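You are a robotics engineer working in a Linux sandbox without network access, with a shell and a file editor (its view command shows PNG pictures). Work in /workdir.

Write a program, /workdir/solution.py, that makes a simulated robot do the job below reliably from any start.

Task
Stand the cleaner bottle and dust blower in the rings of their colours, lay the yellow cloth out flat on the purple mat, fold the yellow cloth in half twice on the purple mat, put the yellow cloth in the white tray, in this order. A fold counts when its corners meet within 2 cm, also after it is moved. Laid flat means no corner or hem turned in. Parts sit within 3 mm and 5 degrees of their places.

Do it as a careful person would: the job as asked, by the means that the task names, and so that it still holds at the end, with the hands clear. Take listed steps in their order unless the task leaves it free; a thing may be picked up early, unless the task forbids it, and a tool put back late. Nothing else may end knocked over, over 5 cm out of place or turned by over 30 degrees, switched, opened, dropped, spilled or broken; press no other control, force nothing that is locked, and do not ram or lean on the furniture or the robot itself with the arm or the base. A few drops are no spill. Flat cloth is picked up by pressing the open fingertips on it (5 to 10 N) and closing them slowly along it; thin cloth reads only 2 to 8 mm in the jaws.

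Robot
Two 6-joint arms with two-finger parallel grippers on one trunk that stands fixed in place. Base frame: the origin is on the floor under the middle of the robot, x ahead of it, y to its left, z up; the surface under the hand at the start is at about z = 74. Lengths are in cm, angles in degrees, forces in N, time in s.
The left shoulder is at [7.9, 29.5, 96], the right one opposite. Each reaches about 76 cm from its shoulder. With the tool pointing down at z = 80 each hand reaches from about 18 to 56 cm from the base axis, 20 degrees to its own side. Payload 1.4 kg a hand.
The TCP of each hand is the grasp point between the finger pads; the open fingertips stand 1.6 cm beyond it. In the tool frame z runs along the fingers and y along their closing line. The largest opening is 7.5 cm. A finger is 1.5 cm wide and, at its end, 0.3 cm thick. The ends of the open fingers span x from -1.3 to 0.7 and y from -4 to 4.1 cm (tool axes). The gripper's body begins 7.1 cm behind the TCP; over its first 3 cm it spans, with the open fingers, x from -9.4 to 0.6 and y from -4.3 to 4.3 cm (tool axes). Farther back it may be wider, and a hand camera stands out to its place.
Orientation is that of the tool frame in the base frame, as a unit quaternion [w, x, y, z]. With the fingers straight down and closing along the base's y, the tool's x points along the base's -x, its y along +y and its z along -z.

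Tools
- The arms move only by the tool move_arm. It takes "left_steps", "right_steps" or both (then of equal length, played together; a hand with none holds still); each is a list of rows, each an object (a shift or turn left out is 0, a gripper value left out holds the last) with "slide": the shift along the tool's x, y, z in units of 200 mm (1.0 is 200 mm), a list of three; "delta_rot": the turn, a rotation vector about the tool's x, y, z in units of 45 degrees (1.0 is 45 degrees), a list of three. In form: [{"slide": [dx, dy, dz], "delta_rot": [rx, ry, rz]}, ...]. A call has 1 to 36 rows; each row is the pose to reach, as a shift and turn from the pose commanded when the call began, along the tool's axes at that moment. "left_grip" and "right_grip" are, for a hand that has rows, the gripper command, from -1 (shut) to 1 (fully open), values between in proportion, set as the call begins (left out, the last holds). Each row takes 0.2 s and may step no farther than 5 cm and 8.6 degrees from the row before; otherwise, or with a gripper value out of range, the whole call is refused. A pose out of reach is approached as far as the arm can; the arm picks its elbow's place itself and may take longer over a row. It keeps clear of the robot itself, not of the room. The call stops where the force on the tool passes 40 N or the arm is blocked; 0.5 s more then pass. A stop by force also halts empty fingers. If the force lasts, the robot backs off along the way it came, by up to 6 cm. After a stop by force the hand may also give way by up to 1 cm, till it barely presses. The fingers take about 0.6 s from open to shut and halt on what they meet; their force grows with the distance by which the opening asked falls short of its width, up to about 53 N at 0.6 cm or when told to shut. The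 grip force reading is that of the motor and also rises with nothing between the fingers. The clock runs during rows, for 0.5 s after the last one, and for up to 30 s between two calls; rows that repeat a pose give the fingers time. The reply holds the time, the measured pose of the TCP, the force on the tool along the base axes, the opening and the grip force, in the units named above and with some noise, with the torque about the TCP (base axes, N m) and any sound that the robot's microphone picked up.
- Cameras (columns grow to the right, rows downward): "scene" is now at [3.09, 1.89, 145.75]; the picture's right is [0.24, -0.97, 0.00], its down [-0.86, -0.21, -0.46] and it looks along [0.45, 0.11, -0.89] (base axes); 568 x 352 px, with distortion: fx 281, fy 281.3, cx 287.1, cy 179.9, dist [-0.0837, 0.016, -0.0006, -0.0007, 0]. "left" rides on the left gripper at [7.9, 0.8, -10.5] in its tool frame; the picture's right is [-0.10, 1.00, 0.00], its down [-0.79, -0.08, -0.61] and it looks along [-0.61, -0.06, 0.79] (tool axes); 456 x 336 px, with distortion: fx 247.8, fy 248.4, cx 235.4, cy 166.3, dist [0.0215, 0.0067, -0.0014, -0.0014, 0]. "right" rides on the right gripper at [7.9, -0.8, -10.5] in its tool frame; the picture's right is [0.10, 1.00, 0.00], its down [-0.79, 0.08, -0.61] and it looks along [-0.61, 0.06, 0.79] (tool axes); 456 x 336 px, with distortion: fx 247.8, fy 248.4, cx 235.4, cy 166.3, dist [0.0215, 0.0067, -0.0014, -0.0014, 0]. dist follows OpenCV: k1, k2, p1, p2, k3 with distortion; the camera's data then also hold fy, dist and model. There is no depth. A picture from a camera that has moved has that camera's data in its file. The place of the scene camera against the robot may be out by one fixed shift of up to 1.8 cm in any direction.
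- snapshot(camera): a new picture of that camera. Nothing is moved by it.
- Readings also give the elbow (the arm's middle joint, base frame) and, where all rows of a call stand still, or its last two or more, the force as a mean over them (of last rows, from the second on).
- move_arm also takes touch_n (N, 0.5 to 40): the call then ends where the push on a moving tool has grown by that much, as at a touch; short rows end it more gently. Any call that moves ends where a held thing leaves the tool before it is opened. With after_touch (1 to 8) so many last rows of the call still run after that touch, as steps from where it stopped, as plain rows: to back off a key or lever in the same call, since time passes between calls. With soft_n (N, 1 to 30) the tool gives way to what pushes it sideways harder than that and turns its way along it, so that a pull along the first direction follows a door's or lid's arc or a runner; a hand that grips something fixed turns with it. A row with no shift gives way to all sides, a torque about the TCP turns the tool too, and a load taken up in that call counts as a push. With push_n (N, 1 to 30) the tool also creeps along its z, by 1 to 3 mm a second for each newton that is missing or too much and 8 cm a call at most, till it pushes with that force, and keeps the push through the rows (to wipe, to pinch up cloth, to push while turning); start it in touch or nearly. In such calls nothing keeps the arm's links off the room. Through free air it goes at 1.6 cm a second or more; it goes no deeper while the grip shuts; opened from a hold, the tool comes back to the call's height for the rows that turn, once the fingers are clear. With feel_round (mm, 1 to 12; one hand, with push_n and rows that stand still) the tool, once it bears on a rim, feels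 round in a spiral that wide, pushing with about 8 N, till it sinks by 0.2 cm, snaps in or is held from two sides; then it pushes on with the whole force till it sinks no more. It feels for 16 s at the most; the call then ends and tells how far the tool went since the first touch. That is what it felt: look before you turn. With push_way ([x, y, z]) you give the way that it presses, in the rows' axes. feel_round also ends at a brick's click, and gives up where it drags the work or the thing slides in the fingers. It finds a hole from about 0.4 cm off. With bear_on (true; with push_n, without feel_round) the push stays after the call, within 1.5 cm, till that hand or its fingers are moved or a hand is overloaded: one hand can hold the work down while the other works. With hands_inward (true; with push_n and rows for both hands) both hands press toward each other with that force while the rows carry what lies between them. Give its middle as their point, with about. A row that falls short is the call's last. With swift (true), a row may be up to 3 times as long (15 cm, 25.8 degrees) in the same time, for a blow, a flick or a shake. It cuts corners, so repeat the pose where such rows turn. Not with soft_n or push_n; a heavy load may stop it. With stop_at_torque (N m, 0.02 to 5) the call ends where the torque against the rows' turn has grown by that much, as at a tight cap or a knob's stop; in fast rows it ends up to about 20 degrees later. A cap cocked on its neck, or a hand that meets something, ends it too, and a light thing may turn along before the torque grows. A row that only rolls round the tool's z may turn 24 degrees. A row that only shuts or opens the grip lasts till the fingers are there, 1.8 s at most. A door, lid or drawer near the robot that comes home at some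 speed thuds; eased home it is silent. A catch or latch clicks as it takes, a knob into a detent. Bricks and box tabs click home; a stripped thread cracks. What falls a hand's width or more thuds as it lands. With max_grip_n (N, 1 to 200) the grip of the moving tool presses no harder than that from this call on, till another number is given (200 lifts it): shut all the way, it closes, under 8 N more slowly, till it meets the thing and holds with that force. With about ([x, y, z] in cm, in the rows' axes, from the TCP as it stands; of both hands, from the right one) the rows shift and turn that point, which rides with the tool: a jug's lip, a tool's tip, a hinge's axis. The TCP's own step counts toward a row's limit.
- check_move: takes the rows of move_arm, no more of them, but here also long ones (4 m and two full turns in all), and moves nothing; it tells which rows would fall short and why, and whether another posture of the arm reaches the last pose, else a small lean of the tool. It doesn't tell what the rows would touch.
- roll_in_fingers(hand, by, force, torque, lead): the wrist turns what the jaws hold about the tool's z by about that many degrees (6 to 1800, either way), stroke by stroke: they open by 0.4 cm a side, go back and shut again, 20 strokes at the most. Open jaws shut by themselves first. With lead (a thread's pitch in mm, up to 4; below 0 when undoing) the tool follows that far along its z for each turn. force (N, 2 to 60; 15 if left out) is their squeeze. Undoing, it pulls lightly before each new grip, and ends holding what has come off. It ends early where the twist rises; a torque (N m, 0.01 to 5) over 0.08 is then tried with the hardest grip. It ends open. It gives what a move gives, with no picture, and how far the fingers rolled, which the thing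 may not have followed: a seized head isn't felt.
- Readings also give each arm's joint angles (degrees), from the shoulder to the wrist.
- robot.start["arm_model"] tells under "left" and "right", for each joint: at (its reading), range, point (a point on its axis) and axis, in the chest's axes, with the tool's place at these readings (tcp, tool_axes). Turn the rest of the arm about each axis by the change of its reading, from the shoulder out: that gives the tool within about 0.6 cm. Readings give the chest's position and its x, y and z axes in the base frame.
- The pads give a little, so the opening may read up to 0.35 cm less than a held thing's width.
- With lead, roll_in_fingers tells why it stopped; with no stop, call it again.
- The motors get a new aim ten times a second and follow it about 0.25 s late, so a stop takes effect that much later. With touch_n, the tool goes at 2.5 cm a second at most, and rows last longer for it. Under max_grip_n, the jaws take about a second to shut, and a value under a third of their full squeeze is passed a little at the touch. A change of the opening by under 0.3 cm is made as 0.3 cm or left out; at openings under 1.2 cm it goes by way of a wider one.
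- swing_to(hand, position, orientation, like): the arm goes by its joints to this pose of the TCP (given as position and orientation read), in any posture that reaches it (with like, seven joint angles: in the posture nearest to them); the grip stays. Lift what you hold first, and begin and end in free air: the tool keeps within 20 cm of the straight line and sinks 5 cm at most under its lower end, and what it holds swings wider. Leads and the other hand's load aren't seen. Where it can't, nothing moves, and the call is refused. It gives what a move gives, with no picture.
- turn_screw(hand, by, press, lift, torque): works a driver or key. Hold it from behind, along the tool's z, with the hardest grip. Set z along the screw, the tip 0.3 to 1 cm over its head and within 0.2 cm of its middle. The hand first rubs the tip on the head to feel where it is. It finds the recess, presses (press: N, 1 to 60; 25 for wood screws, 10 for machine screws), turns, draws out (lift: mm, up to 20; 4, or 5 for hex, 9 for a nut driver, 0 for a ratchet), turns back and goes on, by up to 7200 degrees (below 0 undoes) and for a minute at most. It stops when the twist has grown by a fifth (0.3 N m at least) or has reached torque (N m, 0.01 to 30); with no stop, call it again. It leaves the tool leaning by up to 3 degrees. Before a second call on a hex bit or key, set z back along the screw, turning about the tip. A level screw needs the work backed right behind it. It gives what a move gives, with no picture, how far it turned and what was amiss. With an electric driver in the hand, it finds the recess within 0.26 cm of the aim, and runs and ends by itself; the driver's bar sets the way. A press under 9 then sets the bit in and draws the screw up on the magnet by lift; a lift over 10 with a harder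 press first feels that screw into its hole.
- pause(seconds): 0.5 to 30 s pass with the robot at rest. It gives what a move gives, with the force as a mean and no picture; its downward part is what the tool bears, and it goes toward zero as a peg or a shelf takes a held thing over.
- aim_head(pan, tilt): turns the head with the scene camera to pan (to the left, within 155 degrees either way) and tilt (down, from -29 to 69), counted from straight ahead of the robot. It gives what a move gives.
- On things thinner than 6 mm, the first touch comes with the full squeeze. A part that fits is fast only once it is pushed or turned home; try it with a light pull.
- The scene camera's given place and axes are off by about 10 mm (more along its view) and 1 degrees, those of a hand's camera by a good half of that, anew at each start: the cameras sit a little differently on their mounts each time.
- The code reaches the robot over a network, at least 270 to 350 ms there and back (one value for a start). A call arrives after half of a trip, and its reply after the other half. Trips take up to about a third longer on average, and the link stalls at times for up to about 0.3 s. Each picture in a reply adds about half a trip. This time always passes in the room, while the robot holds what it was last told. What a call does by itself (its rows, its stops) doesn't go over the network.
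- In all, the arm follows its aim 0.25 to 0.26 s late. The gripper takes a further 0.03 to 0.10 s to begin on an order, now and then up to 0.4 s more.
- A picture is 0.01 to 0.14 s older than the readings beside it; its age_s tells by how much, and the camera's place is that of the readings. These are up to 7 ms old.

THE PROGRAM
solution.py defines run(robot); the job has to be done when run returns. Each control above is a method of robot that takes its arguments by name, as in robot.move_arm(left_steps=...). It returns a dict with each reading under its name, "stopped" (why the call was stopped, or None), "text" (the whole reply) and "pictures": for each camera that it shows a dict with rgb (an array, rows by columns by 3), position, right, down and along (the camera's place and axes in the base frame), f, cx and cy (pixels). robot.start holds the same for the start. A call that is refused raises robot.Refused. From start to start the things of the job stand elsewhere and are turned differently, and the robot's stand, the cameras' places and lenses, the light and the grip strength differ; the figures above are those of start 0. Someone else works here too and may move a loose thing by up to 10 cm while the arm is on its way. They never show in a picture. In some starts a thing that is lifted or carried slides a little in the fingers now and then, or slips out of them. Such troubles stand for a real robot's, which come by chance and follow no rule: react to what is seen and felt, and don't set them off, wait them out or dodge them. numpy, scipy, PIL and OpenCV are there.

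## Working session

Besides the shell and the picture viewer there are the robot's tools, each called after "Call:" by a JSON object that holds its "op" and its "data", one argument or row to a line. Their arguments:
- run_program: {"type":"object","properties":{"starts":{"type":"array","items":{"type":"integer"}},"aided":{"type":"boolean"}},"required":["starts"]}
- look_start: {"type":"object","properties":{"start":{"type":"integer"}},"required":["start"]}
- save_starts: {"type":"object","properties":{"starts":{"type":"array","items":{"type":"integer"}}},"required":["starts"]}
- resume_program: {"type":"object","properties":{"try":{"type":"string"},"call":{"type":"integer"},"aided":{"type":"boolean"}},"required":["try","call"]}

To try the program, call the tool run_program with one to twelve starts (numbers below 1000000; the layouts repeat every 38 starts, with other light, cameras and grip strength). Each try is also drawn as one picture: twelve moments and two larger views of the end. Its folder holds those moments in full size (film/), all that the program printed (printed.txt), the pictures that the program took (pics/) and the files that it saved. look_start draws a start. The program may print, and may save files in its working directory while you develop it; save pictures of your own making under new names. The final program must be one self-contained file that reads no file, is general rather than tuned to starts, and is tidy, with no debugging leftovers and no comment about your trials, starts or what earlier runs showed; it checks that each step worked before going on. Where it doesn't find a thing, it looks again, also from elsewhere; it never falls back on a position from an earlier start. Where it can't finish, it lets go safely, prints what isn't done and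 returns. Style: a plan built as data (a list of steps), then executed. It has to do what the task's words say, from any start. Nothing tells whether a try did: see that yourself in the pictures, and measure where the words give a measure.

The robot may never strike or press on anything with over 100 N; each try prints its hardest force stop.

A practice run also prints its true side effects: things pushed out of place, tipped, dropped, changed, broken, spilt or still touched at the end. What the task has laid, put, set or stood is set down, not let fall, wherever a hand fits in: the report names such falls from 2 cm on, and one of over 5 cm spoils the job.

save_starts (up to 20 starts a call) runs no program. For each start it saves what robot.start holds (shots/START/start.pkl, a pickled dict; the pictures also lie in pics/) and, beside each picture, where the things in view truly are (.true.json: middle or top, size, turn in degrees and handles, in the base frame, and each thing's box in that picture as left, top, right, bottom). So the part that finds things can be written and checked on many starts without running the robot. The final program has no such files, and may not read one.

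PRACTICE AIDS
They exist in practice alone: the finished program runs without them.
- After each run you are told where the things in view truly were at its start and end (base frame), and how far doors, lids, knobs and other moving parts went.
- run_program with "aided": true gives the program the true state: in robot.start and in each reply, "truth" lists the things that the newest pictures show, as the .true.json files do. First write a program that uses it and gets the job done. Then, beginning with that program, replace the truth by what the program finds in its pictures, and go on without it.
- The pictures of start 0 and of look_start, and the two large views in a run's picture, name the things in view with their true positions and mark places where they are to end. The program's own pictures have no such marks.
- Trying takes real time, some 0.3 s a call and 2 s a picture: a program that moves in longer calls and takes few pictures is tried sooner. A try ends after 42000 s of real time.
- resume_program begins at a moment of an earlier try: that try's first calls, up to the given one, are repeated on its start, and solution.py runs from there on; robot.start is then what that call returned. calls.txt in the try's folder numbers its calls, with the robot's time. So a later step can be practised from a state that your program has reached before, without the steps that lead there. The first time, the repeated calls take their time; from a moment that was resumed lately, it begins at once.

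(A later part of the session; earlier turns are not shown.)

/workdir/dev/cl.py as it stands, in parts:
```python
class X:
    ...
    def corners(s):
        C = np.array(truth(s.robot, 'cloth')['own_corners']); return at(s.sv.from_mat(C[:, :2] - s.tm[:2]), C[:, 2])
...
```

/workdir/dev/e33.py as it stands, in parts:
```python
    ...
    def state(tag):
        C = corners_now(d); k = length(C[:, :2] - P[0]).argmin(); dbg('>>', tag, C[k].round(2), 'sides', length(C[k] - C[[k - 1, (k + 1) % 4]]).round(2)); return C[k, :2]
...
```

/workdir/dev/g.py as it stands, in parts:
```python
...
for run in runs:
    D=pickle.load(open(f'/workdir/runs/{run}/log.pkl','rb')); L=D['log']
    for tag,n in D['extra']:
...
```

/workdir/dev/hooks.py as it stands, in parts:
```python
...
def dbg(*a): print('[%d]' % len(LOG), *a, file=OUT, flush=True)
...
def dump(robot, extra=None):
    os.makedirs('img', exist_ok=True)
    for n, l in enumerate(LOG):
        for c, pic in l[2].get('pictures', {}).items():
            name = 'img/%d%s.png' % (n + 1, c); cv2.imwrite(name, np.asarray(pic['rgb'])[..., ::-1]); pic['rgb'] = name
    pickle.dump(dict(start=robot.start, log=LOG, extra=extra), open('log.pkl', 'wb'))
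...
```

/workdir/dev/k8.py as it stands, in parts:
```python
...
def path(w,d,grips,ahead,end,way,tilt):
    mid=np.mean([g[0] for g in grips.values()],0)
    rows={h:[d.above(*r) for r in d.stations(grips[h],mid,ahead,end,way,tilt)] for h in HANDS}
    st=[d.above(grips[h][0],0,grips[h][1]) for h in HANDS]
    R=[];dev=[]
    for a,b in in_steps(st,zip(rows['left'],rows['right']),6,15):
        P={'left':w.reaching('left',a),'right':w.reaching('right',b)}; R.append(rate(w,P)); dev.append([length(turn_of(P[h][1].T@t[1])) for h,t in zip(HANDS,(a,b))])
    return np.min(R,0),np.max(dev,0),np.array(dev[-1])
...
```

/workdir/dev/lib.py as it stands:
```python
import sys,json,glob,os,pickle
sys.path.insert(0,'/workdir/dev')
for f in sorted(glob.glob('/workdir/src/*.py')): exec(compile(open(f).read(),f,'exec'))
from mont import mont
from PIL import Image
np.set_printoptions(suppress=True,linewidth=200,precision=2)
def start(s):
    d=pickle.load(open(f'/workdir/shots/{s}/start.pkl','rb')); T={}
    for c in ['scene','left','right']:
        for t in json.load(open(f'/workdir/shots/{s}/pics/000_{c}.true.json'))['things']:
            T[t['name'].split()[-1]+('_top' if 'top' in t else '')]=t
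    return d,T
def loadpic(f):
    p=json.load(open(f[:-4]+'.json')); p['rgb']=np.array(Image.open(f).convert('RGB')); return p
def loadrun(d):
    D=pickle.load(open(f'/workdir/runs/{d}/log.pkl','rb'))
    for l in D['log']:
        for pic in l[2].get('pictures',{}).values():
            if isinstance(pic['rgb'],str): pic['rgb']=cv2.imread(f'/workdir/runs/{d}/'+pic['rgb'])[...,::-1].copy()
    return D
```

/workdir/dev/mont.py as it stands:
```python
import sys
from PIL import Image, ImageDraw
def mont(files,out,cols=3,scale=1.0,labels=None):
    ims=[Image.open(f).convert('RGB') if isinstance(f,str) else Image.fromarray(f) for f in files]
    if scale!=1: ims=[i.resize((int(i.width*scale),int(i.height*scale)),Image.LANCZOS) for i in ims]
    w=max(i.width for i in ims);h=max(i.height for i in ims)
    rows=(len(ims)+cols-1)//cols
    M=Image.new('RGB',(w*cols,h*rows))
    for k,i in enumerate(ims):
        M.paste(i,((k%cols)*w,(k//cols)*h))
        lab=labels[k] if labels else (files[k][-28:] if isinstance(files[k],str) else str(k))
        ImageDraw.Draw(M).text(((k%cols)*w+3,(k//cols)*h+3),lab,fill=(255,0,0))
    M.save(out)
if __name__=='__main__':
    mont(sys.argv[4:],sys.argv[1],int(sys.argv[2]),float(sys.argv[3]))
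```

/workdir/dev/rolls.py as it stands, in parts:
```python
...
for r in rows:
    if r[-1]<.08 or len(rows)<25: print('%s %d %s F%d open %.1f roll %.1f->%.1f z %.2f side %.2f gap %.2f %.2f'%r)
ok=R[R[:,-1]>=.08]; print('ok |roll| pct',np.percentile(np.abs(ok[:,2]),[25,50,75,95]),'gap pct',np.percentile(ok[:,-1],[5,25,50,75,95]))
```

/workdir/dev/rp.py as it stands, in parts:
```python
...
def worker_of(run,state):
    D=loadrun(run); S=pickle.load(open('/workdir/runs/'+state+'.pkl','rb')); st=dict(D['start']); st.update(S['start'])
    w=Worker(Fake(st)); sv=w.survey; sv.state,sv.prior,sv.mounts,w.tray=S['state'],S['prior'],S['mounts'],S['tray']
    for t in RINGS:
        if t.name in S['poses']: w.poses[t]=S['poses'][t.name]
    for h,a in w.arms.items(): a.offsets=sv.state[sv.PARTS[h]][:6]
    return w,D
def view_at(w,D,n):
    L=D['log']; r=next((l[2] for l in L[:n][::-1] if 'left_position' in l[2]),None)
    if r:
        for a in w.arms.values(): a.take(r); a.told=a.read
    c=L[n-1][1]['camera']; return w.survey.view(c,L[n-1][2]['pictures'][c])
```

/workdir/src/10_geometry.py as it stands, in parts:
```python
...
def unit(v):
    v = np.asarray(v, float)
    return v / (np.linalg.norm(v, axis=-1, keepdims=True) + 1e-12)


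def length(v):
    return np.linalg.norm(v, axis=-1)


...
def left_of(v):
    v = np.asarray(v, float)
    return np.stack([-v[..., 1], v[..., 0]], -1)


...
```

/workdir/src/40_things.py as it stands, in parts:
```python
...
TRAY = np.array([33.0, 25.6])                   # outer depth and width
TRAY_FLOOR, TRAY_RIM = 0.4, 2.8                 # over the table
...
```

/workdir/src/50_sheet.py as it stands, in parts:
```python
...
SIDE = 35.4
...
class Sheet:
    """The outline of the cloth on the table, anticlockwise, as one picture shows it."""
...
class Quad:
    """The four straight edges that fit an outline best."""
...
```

```bash
cd /workdir && cat dev/hooks.py dev/y.py; cat dev/rp.py
```

```text
import pickle, time, sys, os
TAGS = []; TAG = [None]; WORK = []
LOG = []
OUT = open('dbg.txt', 'w')
np.set_printoptions(suppress=True, linewidth=220, precision=2)
def dbg(*a): print('[%d]' % len(LOG), *a, file=OUT, flush=True)
_call = Rig.call
def _logged(self, name, **kw):
    t0 = time.time()
    r = _call(self, name, **kw)
    LOG.append((name, {k: (v if not k.endswith('_steps') else len(v)) for k, v in kw.items()}, {k: v for k, v in r.items() if k != 'text'}, time.time() - t0))
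    if name == 'snapshot':
        f = sys._getframe(1); names = []
        while f and len(names) < 1:
            if f.f_code.co_name not in ('look', 'sheet', 'overview', 'g', 'call', '<lambda>'): names.append(f.f_code.co_name)
            f = f.f_back
        TAGS.append((TAG[0] or names[0], len(LOG))); TAG[0] = None
        c = next((t for t in r.get('truth', []) if 'cloth' in t['name']), None)
        if c and kw['camera'] == 'scene' and WORK and WORK[0].tray and WORK[1:]: dbg('  <%s>' % TAGS[-1][0], cloth_text(c))
    for k, v in r.items():
        if 'out of reach' in k: dbg('   REACH', k[:10], v[:120])
    if r.get('stopped') and not (kw.get('touch_n') and 'as much as was asked' in r['stopped']): dbg('   STOPPED', r['stopped'][:150])
    return r
Rig.call = _logged
def truth(robot, key, top=False):
    for r in [l[2] for l in LOG[::-1]] + [robot.start]:
        for t in r.get('truth', []):
            if key in t['name'] and ('top' in t) == top: return t
def dump(robot, extra=None):
    os.makedirs('img', exist_ok=True)
    for n, l in enumerate(LOG):
        for c, pic in l[2].get('pictures', {}).items():
            name = 'img/%d%s.png' % (n + 1, c); cv2.imwrite(name, np.asarray(pic['rgb'])[..., ::-1]); pic['rgb'] = name
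    pickle.dump(dict(start=robot.start, log=LOG, extra=extra), open('log.pkl', 'wb'))
def short(v):
    if isinstance(v, Shape): return v.name
    if isinstance(v, View): return '<%s>' % getattr(v, 'name', '')
    if isinstance(v, np.ndarray):
        if v.shape == (3, 3): return 'R(z=%s)' % v[:, 2].round(2)
        return str(v.round(2)) if v.size < 13 else '<%s>' % (v.shape,)
    if isinstance(v, (tuple, list)): return '(' + ', '.join(short(x) for x in v[:6]) + ')'
    if isinstance(v, dict): return '{' + ', '.join(f'{short(k)}: {short(x)}' for k, x in v.items()) + '}'
    if isinstance(v, (float, np.floating)): return '%.2f' % v
    return str(v)[:40]
def trace(cls, *names, args=False):
    for name in names:
        def make(f, name):
            def g(self, *a, **k):
                t0 = time.process_time(); r = f(self, *a, **k)
                dbg(name, short(a) if args else '', '->', short(r), '(%.1fs)' % (time.process_time() - t0) if time.process_time() - t0 > 1 else ''); return r
            return g
        setattr(cls, name, make(getattr(cls, name), name))
def save_state(w, name):
    sv = w.survey
    pickle.dump(dict(state=sv.state, prior=sv.prior, mounts=sv.mounts, tray=w.tray, poses={t.name: p for t, p in w.poses.items()}, told={h: a.told for h, a in w.arms.items()},
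                     start={k: v for k, v in w.rig.robot.start.items() if k in ('arm_model', 'chest position')}, call=len(LOG)), open(name + '.pkl', 'wb'))
    dbg('saved', name)
def load_state(robot, path):
    S = pickle.load(open('/workdir/runs/' + path + '.pkl', 'rb'))
    robot.start.update(S['start'])
    w = Worker(robot); sv = w.survey; sv.state, sv.prior, sv.mounts, w.tray = S['state'], S['prior'], S['mounts'], S['tray']
    for t in RINGS:
        if t.name in S['poses']: w.poses[t] = S['poses'][t.name]
    for h, a in w.arms.items(): a.offsets = sv.state[sv.PARTS[h]][:6]; a.told = S['told'][h]
    return w
def now(): return next((l[2]['t'] for l in LOG[::-1] if 't' in l[2]), 0)
def own(C):
    w = WORK[0]; tm = truth(w.rig.robot, 'mat', True); C = np.array(C, float)
    return at(w.survey.from_mat((C[:, :2] - tm['top'][:2]) @ turn([0, 0, 45 * round(w.survey.mat_yaw / 45)])[:2, :2]), C[:, 2] - 74) if tm else C
def cloth_text(c):
    C = own(c['own_corners'])
    return 't=%.0f open %.2f top %.1f ' % (now(), c['lies_open'], c['top_z'] - 74) + ' '.join('(%.1f %.1f %.1f)' % tuple(p) for p in C) + ' sides ' + str(length(C - np.roll(C, -1, 0)).round(1))
def peek(tag, cam='scene'):
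    TAG[0] = tag; return WORK[0].survey.look(cam)
def after(cls, name, f):
    old = getattr(cls, name)
    def g(self, *a, **k):
        r = old(self, *a, **k); f(self, r, *a, **k); return r
    setattr(cls, name, g)
def before(cls, name, f):
    old = getattr(cls, name)
    def g(self, *a, **k):
        f(self, *a, **k); return old(self, *a, **k)
    setattr(cls, name, g)
def start_number(): return int(os.getcwd().split('start')[-1])
def watch_margin(w, ways, **k):
    for h, way in ways.items():
        rows = in_steps([w.tips(h)], zip(way), 4, 20); m = [w.margin(h, [w.reaching(h, r[0])]) for r in rows]
        if min(m) < 0.3: dbg('   margin', h, '%.1f' % min(m), 'at', rows[int(np.argmin(m))][0][0])
before(Worker, 'sweep', watch_margin)
def corners_now(d, tag='c'):
    peek(tag); return true_cloth()[0]
IDX = {}
def hands_text(d): return ' '.join('%s %s gap %.2f' % (h, (d.fingertips(h) - UP * d.worker.table).round(2), d.arms[h].gap) for h in HANDS)
def name_corners(d):
    C = d.on_bench(true_cloth()[0]); m = C.mean(0)
    for k, p in enumerate(C): IDX['TB'[int(p[0] > m[0])] + 'RL'[int(p[1] > m[1])]] = k
    dbg('corners', IDX)
def layers(tag):
    C = true_cloth()[0]
    if C is None or len(IDX) < 4: return
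    P = {n: C[k, :2] for n, k in IDX.items()}; left = unit(P['BL'] - P['BR']); A = np.c_[-left_of(left), left]
    dbg('>> %s L %s R %s lens T %.1f B %.1f z %s' % (tag, (P['TL'] - P['BL']) @ A, (P['TR'] - P['BR']) @ A, length(P['TL'] - P['TR']), length(P['BL'] - P['BR']), C[[IDX[n] for n in ('TL', 'BL', 'TR', 'BR')], 2]))
    return P, A
def packet(tag, way):
    C = true_cloth()[0]
    if C is None or len(IDX) < 4: return
    C = C[[IDX[n] for n in ('TL', 'BL', 'BR', 'TR')]]; Q = (C - C[0] * [1, 1, 0]) @ turn([0, 0, way]) * [-1, 1, 1]
    dbg('>> %s max %.2f' % (tag, length(C[:, None] - C).max()), ' '.join('(%.1f %.1f %.1f)' % tuple(p) for p in Q))
def _middle(s, r, hand, place, inward, axes):
    C = true_cloth()[0]; t = ''
    if C is not None:
        K = C[np.argsort((C[:, :2] - place) @ inward)]; K = K[:2] if length(K[0] - K[3]) > 34 and abs((K[0] - K[3])[:2] @ inward) > 20 else K
        t = 'true along %.2f' % ((K[:, :2].mean(0) - place) @ left_of(inward))
    dbg('   middle', hand, 'along %.2f in %.2f' % ((r - place) @ left_of(inward), (r - place) @ inward), t)
after(Folder, 'middle_of', _middle)
_lying2 = Folder.lying
def lying(s, way, depth, width, leeway, what):
    try: return _lying2(s, way, depth, width, leeway, what)
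    finally:
        if what == 'flat' and true_cloth()[0] is not None: name_corners(s)
        elif what == 'folded': layers('strip')
        elif what == 'folded twice': packet('PACKET', s.survey.mat_yaw + SECOND_WAY)
Folder.lying = lying
after(Folder, 'in_compartment', lambda s, r: packet('TRAY', s.worker.tray[1] + 90))
def _pressed(s, r, points, axes, *a):
    if isinstance(s, Folder): dbg('   pressed', *['%s off %s h %.2f' % (h, (s.fingertips(h)[:2] - p) @ axes[h][:2, :2], s.height(h)) for h, p in points.items()])
after(Draper, 'press', _pressed)
def _heels(s, hand, point, axes, *a):
    f = sys._getframe(2).f_locals
    if 'edge' in f: dbg('   hem miss %.2f' % f['edge'], 'PUSH' if a[1:] else '')
before(Folder, 'press_heels', _heels)
def _notch(s, r, camera='scene', *a):
    f = sys._getframe(2).f_locals
    if 'heel' in f:
        try: dbg('   notch %.2f sides' % (r.edge_offset(f['heel'][:2] + 3 * f['inward'], f['inward'], 5, 1.5, 0) + 3), np.array([r.edge_offset(f['heel'][:2] + k * left_of(f['inward']), f['inward'], 3) for k in (4.5, -4.5)]))
        except Setback: pass
after(Folder, 'sheet', _notch)
def _ridge(s, r, hands, openings, *a):
    if PEEKS and sys._getframe(2).f_code.co_name == 'pinch_ridge': dbg('   shut', hands_text(s))
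after(Folder, 'gather', _ridge)
def corner_view(s, hand, quad, tag, base=0):
    try:
        p = quad.corners[3] + 4 * unit(quad.middle - quad.corners[3])
        s.hover({hand: p}, {hand: facing(bearing(quad.middle - p), 12)}, 6 + base, JAWS); peek(tag, hand)
    except Setback: pass
def _tray_view(s, r):
    if PEEKS: corner_view(s, 'left', Quad(Sheet(s.worker.overview(), s.survey, TRAY_FLOOR + 0.4), s.worker.tray[1] + 90), 'corner', 0.5)
after(Folder, 'in_compartment', _tray_view)
def _carried(s, r, ways, **k):
    if not (isinstance(s, Folder) and PEEKS): return
    caller = sys._getframe(2).f_code.co_name
    if caller == 'fold':
        f = sys._getframe(2).f_locals; peek('carried')
        if f['tilt']: packet('carried', bearing(f['way']))
        else: layers('carried')
        dbg('     ', hands_text(s))
    else: peek('drawn'); packet('drawn', s.worker.tray[1] + 90)
after(Draper, 'carry', _carried)
def _scooped(s, r, q):
    if PEEKS: peek('scooped', 'left'); packet('scooped', bearing(q.ahead))
after(Folder, 'scoop', _scooped)
def _layers(s, h):
    dbg('   layers', h, 'gap', s.arms[h].gap, 'h %.2f' % s.height(h))
    if PEEKS: peek('layers', h); layers('pinched ' + h)
after(Folder, 'pinch_ridge', lambda s, r, *a: [_layers(s, h) for h in HANDS])
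def _held(s, ahead, end, way, run_up, tilt):
    if PEEKS and not tilt: peek('pinched', 'left'); peek('pinched', 'right'); dbg('   held', *[ends_text(s, h, ahead) for h in HANDS])
before(Folder, 'fold', _held)
# replay helpers: views from a run's log with the calibration of a saved state
exec(open('/workdir/dev/lib.py').read())
class Fake:
    def __init__(s,st): s.start=st
def worker_of(run,state):
    D=loadrun(run); S=pickle.load(open('/workdir/runs/'+state+'.pkl','rb')); st=dict(D['start']); st.update(S['start'])
    w=Worker(Fake(st)); sv=w.survey; sv.state,sv.prior,sv.mounts,w.tray=S['state'],S['prior'],S['mounts'],S['tray']
    for t in RINGS:
        if t.name in S['poses']: w.poses[t]=S['poses'][t.name]
    for h,a in w.arms.items(): a.offsets=sv.state[sv.PARTS[h]][:6]
    return w,D
def view_at(w,D,n):
    L=D['log']; r=next((l[2] for l in L[:n][::-1] if 'left_position' in l[2]),None)
    if r:
        for a in w.arms.values(): a.take(r); a.told=a.read
    c=L[n-1][1]['camera']; return w.survey.view(c,L[n-1][2]['pictures'][c])
```

```bash
cd /workdir && cat dev/x.py | cut -c1-260; cat dev/f1.py dev/f2.py dev/tv.py | cut -c1-240
```

```text
import traceback
def true_cloth():
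    c = next((t for t in LOG[-1][2].get('truth', []) if 'cloth' in t['name']), None)
    return (own(c['own_corners']), c) if c else (None, None)
def gaps_text(kind, way=None):
    C, c = true_cloth()
    if C is None: return ''
    C = C @ turn([0, 0, bearing(way) if way is not None else WORK[0].survey.mat_yaw + (FIRST_WAY if kind == 1 else SECOND_WAY - 90)])
    D = length(C[:, None] - C[None])
    if kind == 1:
        pairs = min((((0, 1), (2, 3)), ((0, 3), (1, 2))), key=lambda p: max(D[q] for q in p))
        out = []
        for a, b in sorted(pairs, key=lambda q: -C[q[0], 1]):
            if C[a, 2] < C[b, 2]: a, b = b, a
            out.append('%.2f (%.1f %.1f %.1f)' % (D[a, b], *(C[a] - C[b])))
        return 'max %.2f  L %s R %s' % (max(D[q] for q in pairs), *out)
    m = C.mean(0) * [1, 1, 0]
    return 'max %.2f ' % D.max() + ' '.join('(%.1f %.1f %.1f)' % tuple(p - m) for p in C[np.argsort(-C[:, 2])])
def quad_text(s, q):
    t = 'ang %s tipsides %s ' % (q.angles.round(), length(q.tips - np.roll(q.tips, -1, 0)).round(1)) + 'sides %s ragged %.1f blunt %s mid %s yaw %.0f' % (q.sides.round(1), q.ragged, q.blunt.round(1), s.on_bench(q.middle).round(1), bearing(q.ahead) - s.survey.m
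    return t
_sb = Setback.__init__
def _setback(self, *a):
    f = sys._getframe(1); names = []
    while f and len(names) < 4: names.append(f.f_code.co_name); f = f.f_back
    dbg('  !! SETBACK', *a, '<'.join(names)); Exception.__init__(self, *a)
Setback.__init__ = _setback
def _init(s, r, robot):
    if not WORK: WORK.append(s)
after(Worker, '__init__', _init)
def _stood(s, r, thing):
    dbg('== stood', thing.name, 't=%.0f' % now())
    if thing is BLOWER: WORK.append(1); save_state(s.worker, 'stood')
after(Stander, 'stand', _stood)
def announce(cls, *names):
    for n in names: before(cls, n, lambda s, *a, n=n, **k: dbg('-- %s' % n, short([x for x in a if isinstance(x, (float, int, str))]), 't=%.0f' % now()))
announce(Spreader, 'trail', 'fetch', 'lay', 'lay_roughly', 'open_out')
announce(Draper, 'put_down')
announce(Folder, 'fold_once', 'fold_twice', 'draw_into_tray')
after(Draper, 'pinch', lambda s, r, points, axes, *a, **k: dbg('   pinched', ' '.join('%s %s yaw %.0f lean %.0f gap %.2f' % (h, s.on_bench(p).round(1), wrap(bearing(axes[h][:2, 1]) - 90), math.degrees(math.acos(min(1, -axes[h][2, 2]))), s.arms[h].gap) for h, p
def _flat(s, r, sheet):
    q = Quad(sheet, s.survey.mat_yaw); dbg('   flat?', r, 'share %.2f' % sheet.share, quad_text(s, q))
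    if r: dbg('== FLAT t=%.0f' % now(), cloth_text(true_cloth()[1]) if true_cloth()[1] else ''); save_state(s.worker, 'flat')
after(Spreader, 'is_flat', _flat)
after(Spreader, 'hems_of', lambda s, r, sheet: dbg('   hems', ' '.join('%.1f:%s-%s' % (f, s.on_bench(sheet.points[a]).round(), s.on_bench(sheet.points[b]).round()) for f, w, (a, b) in r[:3])))
_lying = Folder.lying
def lying(s, way, depth, width, leeway, what):
    caller = sys._getframe(1).f_code.co_name
    TAG[0] = what.replace(' ', '_'); sb = s.survey_bench
    def spy():
        sheet = sb(); dbg('   lying', what, quad_text(s, Quad(sheet, s.survey.mat_yaw + way)))
        return sheet
    s.survey_bench = spy
    try: return _lying(s, way, depth, width, leeway, what)
    finally: del s.survey_bench
Folder.lying = lying
after(Folder, 'in_compartment', lambda s, r: dbg('== TRAY', r, gaps_text(2), 't=%.0f' % now()))
PEEKS = [True]
def ends_text(s, hand, along):
    C = true_cloth()[0]
    if C is None: return ''
    D = length(C[:, :2] - s.fingertips(hand)[:2]); side = (C[:, :2] - s.fingertips(hand)[:2]) @ along
    return '%s gap %.2f +%s -%s' % (hand, s.arms[hand].gap, D[side > 0].round(1), D[side < 0].round(1))
def _fold(s, ahead, end, way, tilt):
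    if PEEKS: peek('pinched'); dbg('   held', *[ends_text(s, h, ahead) for h in HANDS])
def resumed(robot, state):
    w = load_state(robot, state); WORK.append(1); open('state.txt', 'w').write(state)
    for a in w.arms.values(): a.told = a.read; a.adrift = True
    w.rig.move({h: a.goal for h, a in w.arms.items()})
    return w
def run_number(): return int(os.getcwd().split('/')[-1].split('_')[0])
whole = run
def guarded(f):
    def run(robot):
        try: f(robot)
        except (Trouble, Setback) as e: dbg('TROUBLE', e); peek('trouble')
        except Exception: dbg('CRASH', traceback.format_exc())
        finally: dbg('== END t=%.0f' % now()); dump(robot, TAGS)
    return run


after(Folder, 'hem_misses', lambda s, r, *a: dbg('   misses L %.2f R %.2f' % (r['left'], r['right'])))
after(Folder, 'scoop', lambda s, r, q: dbg('   scooped gap', s.arms['left'].gap, 'tips in %.1f' % ((q.corners[1:3].mean(0) - s.fingertips('left')[:2]) @ q.ahead), 'h %.1f' % s.height('left')))
before(Draper, 'slide', lambda s, shifts, *a, **k: dbg('   slide', *['%s %s by %s' % (h, s.on_bench(s.fingertips(h)).round(), v.round(1)) for h, v in shifts.items()]))
for _n in ('stretch', 'smooth'):
    after(Spreader, _n, lambda s, r, q, place, n=_n: dbg('-- %s' % n, place, 'done' if r else 'NOT REACHED', 't=%.0f' % now()))
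def true_thing(thing): return next((t for t in LOG[-1][2].get('truth', []) + LOG[-2][2].get('truth', []) if thing.name in t['name']), None)
def _sight(s, r, hand, thing, hold, spot=None):
    t = true_thing(thing); tm = truth(s.rig.robot, 'mat', True); txt = 'sh %s miss %.2f P %s' % (np.round(s.last[0], 2), s.last[1], s.pitches)
    if r:
        foot, frame = s.held_pose(hand, r[0]); A = turn([0, 0, bearing(s.worker.arms[hand].pose[1][:, 1]) - 90])
        txt += ' hold %s tilt %s' % (r[0][0].round(1), np.degrees((frame[:, 2] @ A)[:2]).round())
        if spot is not None: txt += ' off %s' % ((foot - r[1]) @ A)
        if spot is not None and t and tm: txt += ' ERR %s' % ((foot + frame[:, 2] * thing.height / 2 - r[1] - (np.array(t['centre']) - tm['top'] - [-1.6, 43.3 if thing is BOTTLE else 33.3, .4])) @ A)
    dbg('   sight', txt, 'true tilt', t and t['tilt'])
after(Stander, 'sight', _sight)
after(Stander, 'stands', lambda s, r, v, t: dbg('   stands', v.name, r, np.round(s.last, 2)))
after(Stander, 'locate', lambda s, r, t, *a: dbg('-- locate', t.name, (s.poses[t][0] + s.poses[t][1][:, 2] * t.height / 2).round(1), s.poses[t][1][:, 2], 'true', {k: v for k, v in (truth(s.rig.robot, t.name) or {}).items() if k in ('centre', 'tilt')}, 't=%.0f'
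after(Stander, 'pick', lambda s, r, h, t, g: dbg('-- pick', h, short(r)))
after(Stander, 'set_down', lambda s, r, h, t, hold, spot, ring: dbg('-- set_down ring', ring, r[0]))
after(Stander, 'lower', lambda s, r, *a: dbg('   lower %.2f' % r))
exec(open('/workdir/dev/rp.py').read())
import re,glob
rows=[]
for run in sorted(os.path.basename(p) for b in sys.argv[1:] for p in glob.glob(f'/workdir/runs/{b}_start*')):
    txt=open(f'/workdir/runs/{run}/dbg.txt').read().splitlines()
    if not any('>> strip' in l for l in txt): continue
    w,D=worker_of(run,run+'/stood'); E=D['extra']
    for i,(t,n) in enumerate(E):
        line=next((l for l in txt if l.startswith('[%d] >> strip'%n)),None)
        if t!='folded' or not line or i+1>=len(E): continue
        x=[float(a) for a in re.findall(r'-?\d+\.\d*',line)]
        sh=Sheet(view_at(w,D,n),w.survey); q=Quad(sh,50); hand=None
        j=next((j for j in (i+1,i+2) if j<len(E) and D['log'][E[j][1]-1][1]['camera']=='right'),None)
        if j: v=view_at(w,D,E[j][1]); hs=Sheet(v,w.survey); hand=(E[j][0],hs.points,hs.sure)
        rows.append(dict(run=run,n=n,x=x,points=sh.points,corners=q.corners,ahead=q.ahead,left=q.left,sides=q.sides,blunt=q.blunt,hand=hand))
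pickle.dump(rows,open('/workdir/dev/strips.pkl','wb')); print(len(rows))
exec(open('/workdir/dev/lib.py').read())
rows=pickle.load(open('/workdir/dev/strips.pkl','rb'))
def notch(P,r,sure=None,lv=.35):
    m=r['corners'][[0,3]].mean(0); a=(P-m)@r['ahead']; out=[]
    for sg in (1,-1):
        b=sg*(P-m)@r['left']; near=(b>11)&(b<15.5)&(a<3)
        if near.sum()<4: return [np.nan]*4
        dep=a-np.median(a[near]); t0=b[(dep<lv)].max(); side=(b>15)&(dep>1.8)&(dep<7)
        t1=np.percentile(b[side],40) if side.sum() else np.nan
        if sure is not None and (not side.sum() or sure[side].mean()<.9): t0=t1=np.nan
        out+=[t0,t1]
    return out
for r in rows:
    x=r['x']; s=notch(r['points'],r); h=notch(r['hand'][1],r,r['hand'][2]) if r['hand'] else [np.nan]*4
    if r['hand'] and r['hand'][0]=='middle_of' or min(x[0],x[2])<0 and max(x[0],x[2])>.4:
      print(r['run'].replace('_start',' '),r['n'],'bare %.1f %.1f d %.1f %.1f | scene %.1f %.1f -> %.1f len %.1f ex %.1f| hand %.1f %.1f -> %.1f'%(x[0],x[2],x[1],x[3],s[1]-s[0],s[3]-s[2],s[1]-s[0]-s[3]+s[2],s[1]+s[3],r['sides'][3]-r['sides'
# usage: tv.py [xscale] [ccols] run[:n,n] ... [tags]: rectified top views (scene) and hand pictures
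exec(open('/workdir/dev/rp.py').read())
scale=1;cols=6;MARK=False;W=24;runs=[];filt=[];K=6.5
for a in sys.argv[1:]:
    if a[0]=='x' and a[1] in '.0123': scale=float(a[1:])
    elif a[0]=='c' and a[1:].isdigit(): cols=int(a[1:])
    elif a=='mark': MARK=True
    elif a[0]=='w' and a[1:].isdigit(): W=int(a[1:])
    elif '_start' in a: runs.append(a)
    else: filt.append(a)
ims=[];labs=[]
for spec in runs:
    run,_,ns=spec.partition(':'); p=f'/workdir/runs/{run}/state.txt'
    w,D=worker_of(run,open(p).read() if os.path.exists(p) else run+'/stood'); L=D['log']
    for tag,n in D['extra']:
        c=L[n-1][1]['camera']
        if ns:
            if str(n) not in ns.split(','): continue
        elif filt and not any((f==tag+':'+c or f==tag or (f.endswith('*') and tag.startswith(f[:-1])) or f==':'+c) for f in filt): continue
        v=view_at(w,D,n); N=int(48*K*scale)
        if c=='scene':
            R=turn([0,0,w.survey.mat_yaw])[:2,:2]; u=np.linspace(W,-W,N); g=np.stack(np.meshgrid(u,u,indexing='ij'),-1)@R.T+R@[46.5,0]+[0,0]
            yl=np.argwhere(v.colour('yellow'))[:,::-1]; P=v.on_plane(yl,w.table)[:,:2]; P=P[(np.abs(w.survey.to_mat(P))<[35,50]).all(1)]
            if len(P)>100: g=g-R@[46.5,0]+np.round((np.percentile(P,1,0)+np.percentile(P,99,0))/2)
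            im=cv2.remap(v.rgb,v.project(at(g,w.table+.2)).astype(np.float32),None,cv2.INTER_CUBIC)
            T=L[n-1][2].get('truth',[]); cl=next((t for t in T if 'cloth' in t['name']),None); tm=next((t for l in [D['start']]+[x[2] for x in L] for t in l.get('truth',[]) if 'mat' in t['name'] and 'top' in t),None)
            if MARK and cl:
                for C in np.array(cl['own_corners']):
                    p=at(C[:2]-tm['top'][:2]+w.survey.mat_middle,C[2]-74+w.table); xy=v.on_plane(v.project(p[None]),w.table+.2)[0,:2]; r,cc=(W-(xy-g.mean((0,1)))@R)/(2*W)*N
                    cv2.circle(im,(int(cc),int(r)),4,(255,0,0) if C[2]>74.25 else (0,0,255),1)
        else: im=cv2.resize(np.ascontiguousarray(v.rgb[::-1,::-1][:,60:396]),(N,N),interpolation=cv2.INTER_AREA)
        im=np.clip(im*(215/max(np.percentile(im[...,0],95),60)),0,255).astype(np.uint8)
        ims.append(im); labs.append(f'{run.replace("_start"," s")} {n} {tag}')
mont(ims,'/workdir/view/a.png',cols,1,labs)
```

```bash
cd /workdir && grep -H ">> TRAY" runs/*/dbg.txt | sed 's/runs\///; s/\/dbg.txt//' | cut -c1-170; echo; grep -H ">> PACKET" runs/1[2-4]*/dbg.txt | sed 's/runs\///; s/\/dbg.txt//' | awk -F: '!s[$1]++' | cut -c1-150 | wc -l
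```

```text
138_start4:[155] >> TRAY max 2.52 (-0.0 0.0 0.5) (0.6 0.5 0.5) (0.5 0.7 1.4) (-1.1 -0.6 2.0)
139_start4:[137] >> TRAY max 3.08 (-0.0 0.0 0.5) (-1.7 0.6 0.6) (-1.8 1.8 1.1) (-2.1 1.2 2.4)
141_start1:[430] >> TRAY max 1.88 (-0.0 0.0 0.5) (1.7 -0.1 0.5) (1.0 -0.6 1.7) (1.1 -0.8 1.8)
141_start21:[415] >> TRAY max 2.94 (-0.0 0.0 0.6) (0.7 -1.8 1.2) (2.0 0.2 1.6) (-0.9 -0.2 1.9)
141_start25:[550] >> TRAY max 3.39 (-0.0 0.0 0.5) (0.9 0.1 0.6) (0.7 1.0 1.1) (-1.2 -1.8 1.0)
141_start31:[471] >> TRAY max 2.37 (-0.0 0.0 0.5) (-0.5 -1.8 1.1) (1.2 -0.2 1.5) (-0.2 -0.5 2.0)
141_start34:[339] >> TRAY max 4.01 (-0.0 0.0 0.5) (1.4 -0.2 0.5) (1.2 2.9 0.8) (-0.5 3.3 1.0)
141_start8:[587] >> TRAY max 3.24 (-0.0 0.0 0.7) (0.7 -0.3 0.8) (0.5 0.9 0.8) (-1.2 -1.1 2.7)
142_start34:[76] >> TRAY max 2.14 (-0.0 0.0 0.5) (0.6 -1.2 0.5) (0.6 0.9 0.9) (0.2 0.6 1.2)
144_start0:[369] >> TRAY max 4.41 (-0.0 0.0 0.5) (0.4 -3.3 0.5) (4.1 -0.9 0.5) (2.4 -1.2 0.7)
144_start13:[411] >> TRAY max 4.21 (-0.0 0.0 0.5) (1.9 -1.5 0.5) (2.0 -1.3 0.9) (-1.8 -0.4 2.1)
144_start17:[319] >> TRAY max 2.12 (-0.0 0.0 0.5) (0.3 -0.3 0.6) (-0.4 -0.1 0.8) (-1.8 -0.2 0.9)
144_start30:[374] >> TRAY max 1.73 (-0.0 0.0 0.5) (1.4 -0.6 0.6) (1.7 -0.1 0.8) (1.0 -0.2 1.5)
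144_start9:[386] >> TRAY max 4.47 (-0.0 0.0 0.5) (2.5 -1.3 0.5) (-1.2 0.7 1.8) (-1.4 -0.4 2.5)
148_start17:[131] >> TRAY max 2.17 (-0.0 0.0 0.5) (1.3 -0.4 0.5) (1.3 -0.4 0.6) (-0.8 -0.6 1.0)
149_start15:[371] >> TRAY max 3.72 (-0.0 0.0 0.5) (1.6 -1.2 0.5) (-1.6 0.2 1.1) (-1.7 -0.9 2.2)
149_start16:[386] >> TRAY max 2.22 (-0.0 0.0 0.5) (1.3 -0.2 0.5) (0.8 1.4 0.8) (0.5 -0.8 0.9)
149_start21:[419] >> TRAY max 1.51 (-0.0 0.0 0.5) (0.1 -0.3 1.1) (0.2 -1.0 1.2) (-1.2 -0.6 1.2)
149_start3:[394] >> TRAY max 4.12 (-0.0 0.0 0.5) (1.8 -0.7 0.5) (-1.8 1.3 0.7) (-0.3 -0.4 1.7)
149_start5:[334] >> TRAY max 0.99 (-0.0 0.0 0.5) (0.5 0.0 0.6) (0.6 -0.3 0.9) (0.1 0.4 1.4)
149_start8:[361] >> TRAY max 1.12 (-0.0 0.0 0.6) (0.3 0.2 0.8) (0.4 0.2 1.0) (-0.0 -0.2 1.7)

30
```

```bash
cd /workdir && python dev/tv.py x1.2 c4 w13 149_start5 149_start8 149_start21 149_start16 149_start3 149_start15 in_compartment corner && echo ok
```

```text
ok
```

View /workdir/view/a.png

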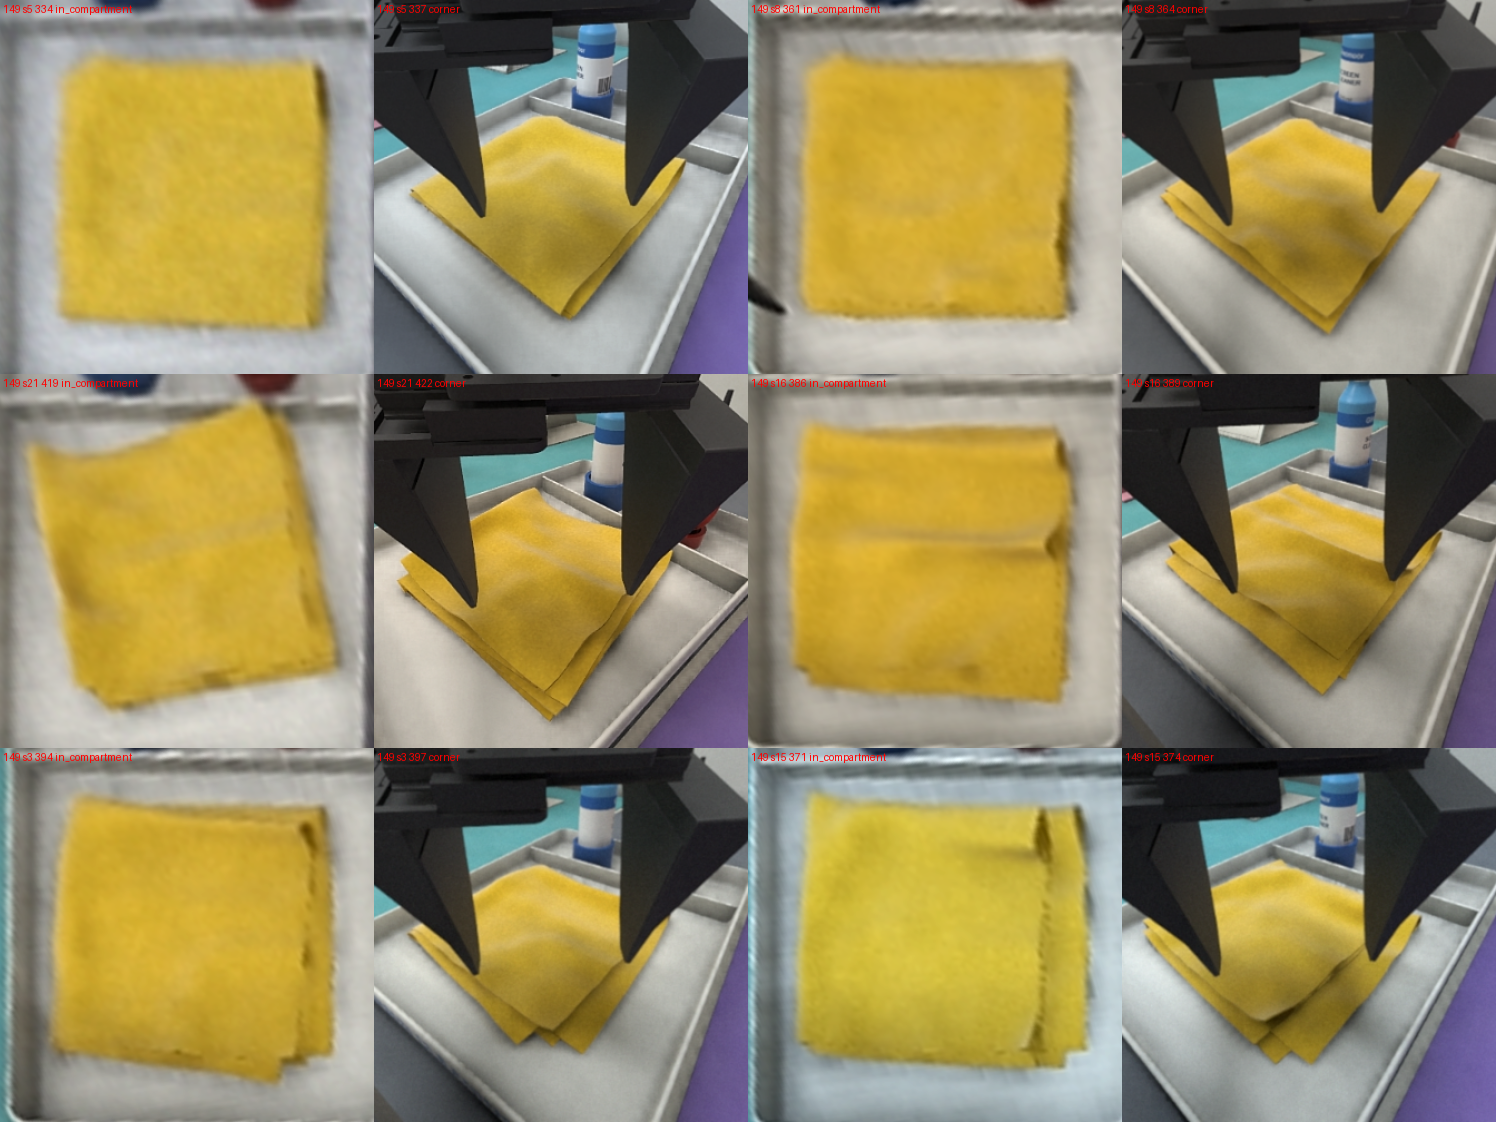

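```bash
cd /workdir && cat > dev/g1.py <<'EOF'
exec(open('/workdir/dev/rp.py').read())
import re,glob
rows=[]
for run in sorted(os.path.basename(p) for b in sys.argv[1:] for p in glob.glob(f'/workdir/runs/{b}_start*')):
    if not os.path.exists(f'/workdir/runs/{run}/log.pkl'): continue
    txt=open(f'/workdir/runs/{run}/dbg.txt').read().splitlines()
    hits=[l for l in txt if '>> TRAY' in l or '>> PACKET' in l]
    if not hits: continue
    p=f'/workdir/runs/{run}/state.txt'
    w,D=worker_of(run,open(p).read() if os.path.exists(p) else run+'/stood'); E=D['extra']; last=None
    for l in hits:
        n=int(l[1:l.index(']')]); kind='TRAY' if 'TRAY' in l else 'PACKET'
        x=[float(a) for a in re.findall(r'-?\d+\.\d*',l)]
        if kind=='PACKET' and last and n-last<4: continue
        if kind=='PACKET': last=n
        if D['log'][n-1][0]!='snapshot' or D['log'][n-1][1]['camera']!='scene': continue
        v=view_at(w,D,n); sh=Sheet(v,w.survey,TRAY_FLOOR+.4 if kind=='TRAY' else .2)
        rows.append(dict(run=run,n=n,kind=kind,spread=x[0],C=np.array(x[1:]).reshape(4,3),sheet=sh.__dict__,yaw=w.tray[1]+90 if kind=='TRAY' else 145))
pickle.dump(rows,open('/workdir/dev/packets.pkl','wb')); print(len(rows))
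EOF
cat > dev/g2.py <<'EOF'
exec(open('/workdir/dev/lib.py').read())
rows=pickle.load(open('/workdir/dev/packets.pkl','rb'))
for kind in ('TRAY','PACKET'):
  for r in sorted([r for r in rows if r['kind']==kind],key=lambda r:r['spread']):
    sh=Sheet.__new__(Sheet); sh.__dict__=r['sheet']; q=Quad(sh,r['yaw']); C=r['C']
    xy=length(C[:,None,:2]-C[:,:2]).max()
    P=sh.points; u=(P-q.corners[1])@left_of(unit(q.corners[2]-q.corners[1])); v=(P-q.corners[1])@left_of(unit(q.corners[1]-q.corners[0]))
    near=(u>13)&(v>13)
    print(kind[0],r['run'].replace('_start',' ').ljust(7),'%.2f xy %.2f'%(r['spread'],xy),'du %.1f dv %.1f'%tuple(np.ptp(C,axis=0)[:2]),'top',(C[3]-C.max(0)*[1,1,0]).round(1),'| U %.1f V %.1f D %.1f'%(u[near].max(),v[near].max(),(u+v).max()/2),'side %.2f'%(math.sqrt(sh.share)*SIDE),'rag %.1f bl %.1f'%(q.ragged,q.blunt[3]),q.sides.round(1))
EOF
python dev/g1.py 138 139 141 142 144 148 149 && python dev/g2.py
```

```text
48
T 149 5   0.99 xy 0.86 du 0.6 dv 0.7 top [-0.5  0.   1.4] | U 18.3 V 18.1 D 17.9 side 18.07 rag 0.7 bl 0.5 [18.4 17.8 18.3 18.2]
T 149 8   1.12 xy 0.57 du 0.4 dv 0.4 top [-0.4 -0.4  1.7] | U 18.2 V 17.6 D 17.7 side 17.85 rag 0.6 bl 0.3 [18.1 17.6 18.2 17.6]
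T 149 21  1.51 xy 1.46 du 1.4 dv 1.0 top [-1.4 -0.6  1.2] | U 18.1 V 19.1 D 18.3 side 18.03 rag 1.8 bl 0.4 [18.3 16.8 18.  19.2]
T 144 30  1.73 xy 1.70 du 1.7 dv 0.6 top [-0.7 -0.2  1.5] | U 19.0 V 18.1 D 18.2 side 18.22 rag 0.7 bl 0.5 [18.4 17.4 19.  18.1]
T 141 1   1.88 xy 1.70 du 1.7 dv 0.8 top [-0.6 -0.8  1.8] | U 18.6 V 18.1 D 18.1 side 18.05 rag 0.8 bl 0.3 [18.2 17.6 18.6 18.1]
T 144 17  2.12 xy 2.10 du 2.1 dv 0.3 top [-2.1 -0.2  0.9] | U 18.0 V 17.8 D 17.6 side 17.66 rag 0.6 bl 0.4 [17.6 17.1 18.  17.9]
T 142 34  2.14 xy 2.10 du 0.6 dv 2.1 top [-0.4 -0.3  1.2] | U 18.3 V 18.4 D 18.1 side 18.12 rag 0.7 bl 0.4 [18.6 17.3 18.2 18.6]
T 148 17  2.17 xy 2.11 du 2.1 dv 0.6 top [-2.1 -0.6  1. ] | U 19.0 V 17.9 D 18.1 side 18.00 rag 0.9 bl 0.6 [17.8 17.3 19.1 18. ]
T 149 16  2.22 xy 2.22 du 1.3 dv 2.2 top [-0.8 -2.2  0.9] | U 19.0 V 19.0 D 18.7 side 18.48 rag 1.0 bl 0.5 [18.6 17.7 18.9 19. ]
T 141 31  2.37 xy 2.33 du 1.7 dv 1.8 top [-1.4 -0.5  2. ] | U 18.4 V 18.2 D 17.8 side 17.93 rag 0.6 bl 0.7 [17.8 17.5 18.5 18.1]
T 138 4   2.52 xy 2.06 du 1.7 dv 1.3 top [-1.7 -1.3  2. ] | U 18.6 V 17.7 D 17.8 side 17.89 rag 0.8 bl 0.5 [18.2 17.6 18.7 17.7]
T 141 21  2.94 xy 2.93 du 2.9 dv 2.0 top [-2.9 -0.4  1.9] | U 19.4 V 17.7 D 18.2 side 17.96 rag 1.5 bl 0.9 [17.6 17.3 20.1 17.8]
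T 139 4   3.08 xy 2.55 du 2.1 dv 1.8 top [-2.1 -0.6  2.4] | U 18.7 V 18.0 D 17.3 side 17.89 rag 1.5 bl 2.2 [17.5 17.1 19.3 18.6]
T 141 8   3.24 xy 2.62 du 1.9 dv 2.0 top [-1.9 -2.   2.7] | U 18.3 V 18.5 D 18.0 side 18.12 rag 0.7 bl 0.6 [18.9 17.  18.2 18.7]
T 141 25  3.39 xy 3.38 du 2.1 dv 2.8 top [-2.1 -2.8  1. ] | U 17.8 V 17.8 D 17.4 side 17.75 rag 0.6 bl 0.6 [18.1 17.5 17.7 17.9]
T 149 15  3.72 xy 3.49 du 3.3 dv 1.4 top [-3.3 -1.1  2.2] | U 20.0 V 17.9 D 18.2 side 18.61 rag 1.2 bl 1.6 [19.  17.7 20.2 18. ]
T 141 34  4.01 xy 3.98 du 1.9 dv 3.5 top [-1.9  0.   1. ] | U 19.5 V 19.0 D 18.9 side 18.51 rag 1.1 bl 0.7 [18.7 17.2 19.7 19.1]
T 149 3   4.12 xy 4.12 du 3.6 dv 2.0 top [-2.1 -1.7  1.7] | U 19.3 V 19.0 D 18.0 side 18.36 rag 1.7 bl 2.3 [18.4 17.2 19.6 19.3]
T 144 13  4.21 xy 3.91 du 3.8 dv 1.5 top [-3.8 -0.4  2.1] | U 19.5 V 18.7 D 18.2 side 18.33 rag 1.3 bl 1.6 [17.7 17.9 19.8 18.8]
T 144 0   4.41 xy 4.41 du 4.1 dv 3.3 top [-1.7 -1.2  0.7] | U 20.3 V 17.9 D 18.6 side 18.61 rag 0.9 bl 1.2 [19.5 16.8 20.5 18.3]
T 144 9   4.47 xy 4.21 du 3.9 dv 2.0 top [-3.9 -1.1  2.5] | U 20.2 V 18.3 D 17.9 side 18.42 rag 2.2 bl 2.8 [17.9 17.4 21.1 18.7]
P 144 17  1.30 xy 1.33 du 1.3 dv 0.4 top [-0.8 -0.3  0.4] | U 17.9 V 18.1 D 17.3 side 17.79 rag 0.7 bl 1.0 [17.8 17.5 17.8 18.1]
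P 149 21  1.41 xy 1.34 du 1.2 dv 0.7 top [ 0.  -0.7  0.6] | U 17.9 V 18.2 D 17.6 side 17.55 rag 0.9 bl 0.8 [16.3 17.6 18.2 18.2]
P 148 17  1.84 xy 1.71 du 1.7 dv 0.6 top [-1.7 -0.5  0.6] | U 18.0 V 18.2 D 17.6 side 17.89 rag 0.6 bl 0.7 [17.9 17.6 17.9 18.1]
P 139 4   1.98 xy 1.58 du 0.9 dv 1.3 top [-0.2 -0.6  1.8] | U 18.0 V 18.2 D 17.7 side 17.87 rag 0.5 bl 0.4 [17.8 17.8 17.7 18.2]
P 138 4   2.12 xy 2.00 du 1.2 dv 1.6 top [-0.1 -1.6  1.5] | U 17.9 V 18.2 D 17.7 side 17.96 rag 0.8 bl 0.2 [19.3 17.2 17.3 18.5]
P 149 8   2.15 xy 1.89 du 1.6 dv 1.3 top [ 0.  -1.3  1.1] | U 17.8 V 18.0 D 17.1 side 17.80 rag 0.8 bl 1.1 [17.9 17.8 17.8 18. ]
P 149 5   2.37 xy 2.42 du 2.4 dv 0.9 top [-1.   0.   0.8] | U 18.6 V 18.4 D 17.9 side 18.11 rag 0.6 bl 1.0 [17.7 17.7 18.7 18.5]
P 144 30  2.68 xy 2.73 du 2.7 dv 0.9 top [-0.8 -0.4  1. ] | U 18.3 V 18.3 D 17.8 side 17.99 rag 0.9 bl 0.7 [17.9 17.5 18.4 18.4]
P 149 16  2.70 xy 2.71 du 2.1 dv 2.7 top [-0.2 -2.7  0.4] | U 18.3 V 19.1 D 18.5 side 18.18 rag 0.9 bl 0.3 [18.1 17.7 18.3 19.1]
P 141 25  2.82 xy 2.78 du 1.4 dv 2.4 top [-1.4 -2.4  0.6] | U 17.9 V 18.2 D 17.8 side 17.69 rag 0.8 bl 0.4 [17.7 17.4 17.9 18.3]
P 141 31  2.88 xy 2.83 du 2.8 dv 2.0 top [-1.5 -0.4  1.5] | U 19.0 V 18.3 D 18.3 side 18.26 rag 0.9 bl 0.3 [18.3 18.1 18.6 18.3]
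P 141 21  2.91 xy 2.97 du 2.4 dv 2.5 top [-1.6  0.   1.7] | U 18.3 V 18.0 D 17.8 side 18.01 rag 0.5 bl 0.3 [17.9 17.9 18.1 17.9]
P 149 10  3.20 xy 3.19 du 1.9 dv 2.7 top [-0.2  0.   0.3] | U 17.8 V 18.3 D 17.4 side 18.02 rag 1.1 bl 0.5 [19.  18.2 17.3 18.2]
P 141 8   3.21 xy 2.56 du 1.6 dv 2.0 top [-1.6 -2.   2.2] | U 17.8 V 19.1 D 18.2 side 17.78 rag 1.1 bl 0.6 [17.3 16.9 18.  19.4]
P 149 15  3.45 xy 3.50 du 3.0 dv 1.8 top [-1.8 -1.5  1.4] | U 19.4 V 18.2 D 17.8 side 18.29 rag 1.5 bl 1.9 [17.8 17.8 19.8 18.3]
P 144 0   3.71 xy 3.70 du 3.2 dv 2.9 top [-1.2 -1.4  0.2] | U 17.5 V 18.0 D 17.1 side 17.62 rag 1.0 bl 0.9 [18.1 17.5 17.3 18.2]
P 149 3   3.81 xy 3.78 du 3.0 dv 2.3 top [-1.4 -1.4  1.2] | U 18.7 V 19.1 D 17.7 side 18.05 rag 1.4 bl 2.1 [16.9 17.6 19.2 19.3]
P 142 34  4.01 xy 3.99 du 1.5 dv 3.7 top [-0.6 -0.3  0.8] | U 17.8 V 18.7 D 17.9 side 17.82 rag 1.1 bl 0.3 [18.4 17.3 17.6 18.8]
P 144 9   4.08 xy 3.89 du 2.9 dv 2.6 top [-2.1 -1.4  2.2] | U 19.0 V 18.5 D 17.4 side 18.20 rag 1.5 bl 2.2 [17.6 18.1 19.2 18.6]
P 149 27  4.15 xy 4.14 du 3.9 dv 1.4 top [-2.8 -0.5  0.5] | U 19.4 V 18.4 D 17.9 side 18.35 rag 1.0 bl 1.4 [17.7 18.5 19.9 18. ]
P 144 13  4.66 xy 4.47 du 4.4 dv 1.9 top [-4.4 -0.7  1.8] | U 19.1 V 18.4 D 17.5 side 18.26 rag 1.3 bl 1.3 [17.9 18.6 19.  17.7]
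P 141 34  4.98 xy 5.03 du 1.9 dv 5.0 top [-1.7  0.   0.5] | U 18.5 V 18.2 D 17.7 side 18.33 rag 1.3 bl 0.8 [19.  18.2 18.4 18.1]
P 144 35  5.06 xy 5.10 du 5.1 dv 2.1 top [-1.8  0.   0.1] | U 20.0 V 18.0 D 18.5 side 18.68 rag 0.9 bl 0.6 [19.  18.3 20.1 17.7]
P 141 1   5.63 xy 5.57 du 5.3 dv 1.7 top [ 0.  -1.7  1.1] | U 19.5 V 18.0 D 17.7 side 18.20 rag 1.1 bl 1.5 [18.2 17.5 19.4 18.2]
P 144 11  12.68 xy 12.64 du 6.4 dv 10.9 top [-3.4 -2.9  0.1] | U 19.2 V 20.8 D 18.4 side 19.49 rag 2.7 bl 2.5 [19.2 18.8 19.3 21. ]
P 141 3   15.42 xy 15.47 du 6.8 dv 15.2 top [-5.9  0.   0.1] | U 22.7 V 20.8 D 18.9 side 19.56 rag 3.8 bl 0.2 [23.5 16.4 16.8 24.4]
P 144 19  15.43 xy 15.43 du 4.5 dv 15.3 top [-4.5 -0.1  0.6] | U 21.9 V 21.7 D 19.4 side 20.20 rag 3.9 bl 0.3 [21.4 17.2 17.1 25.2]
```

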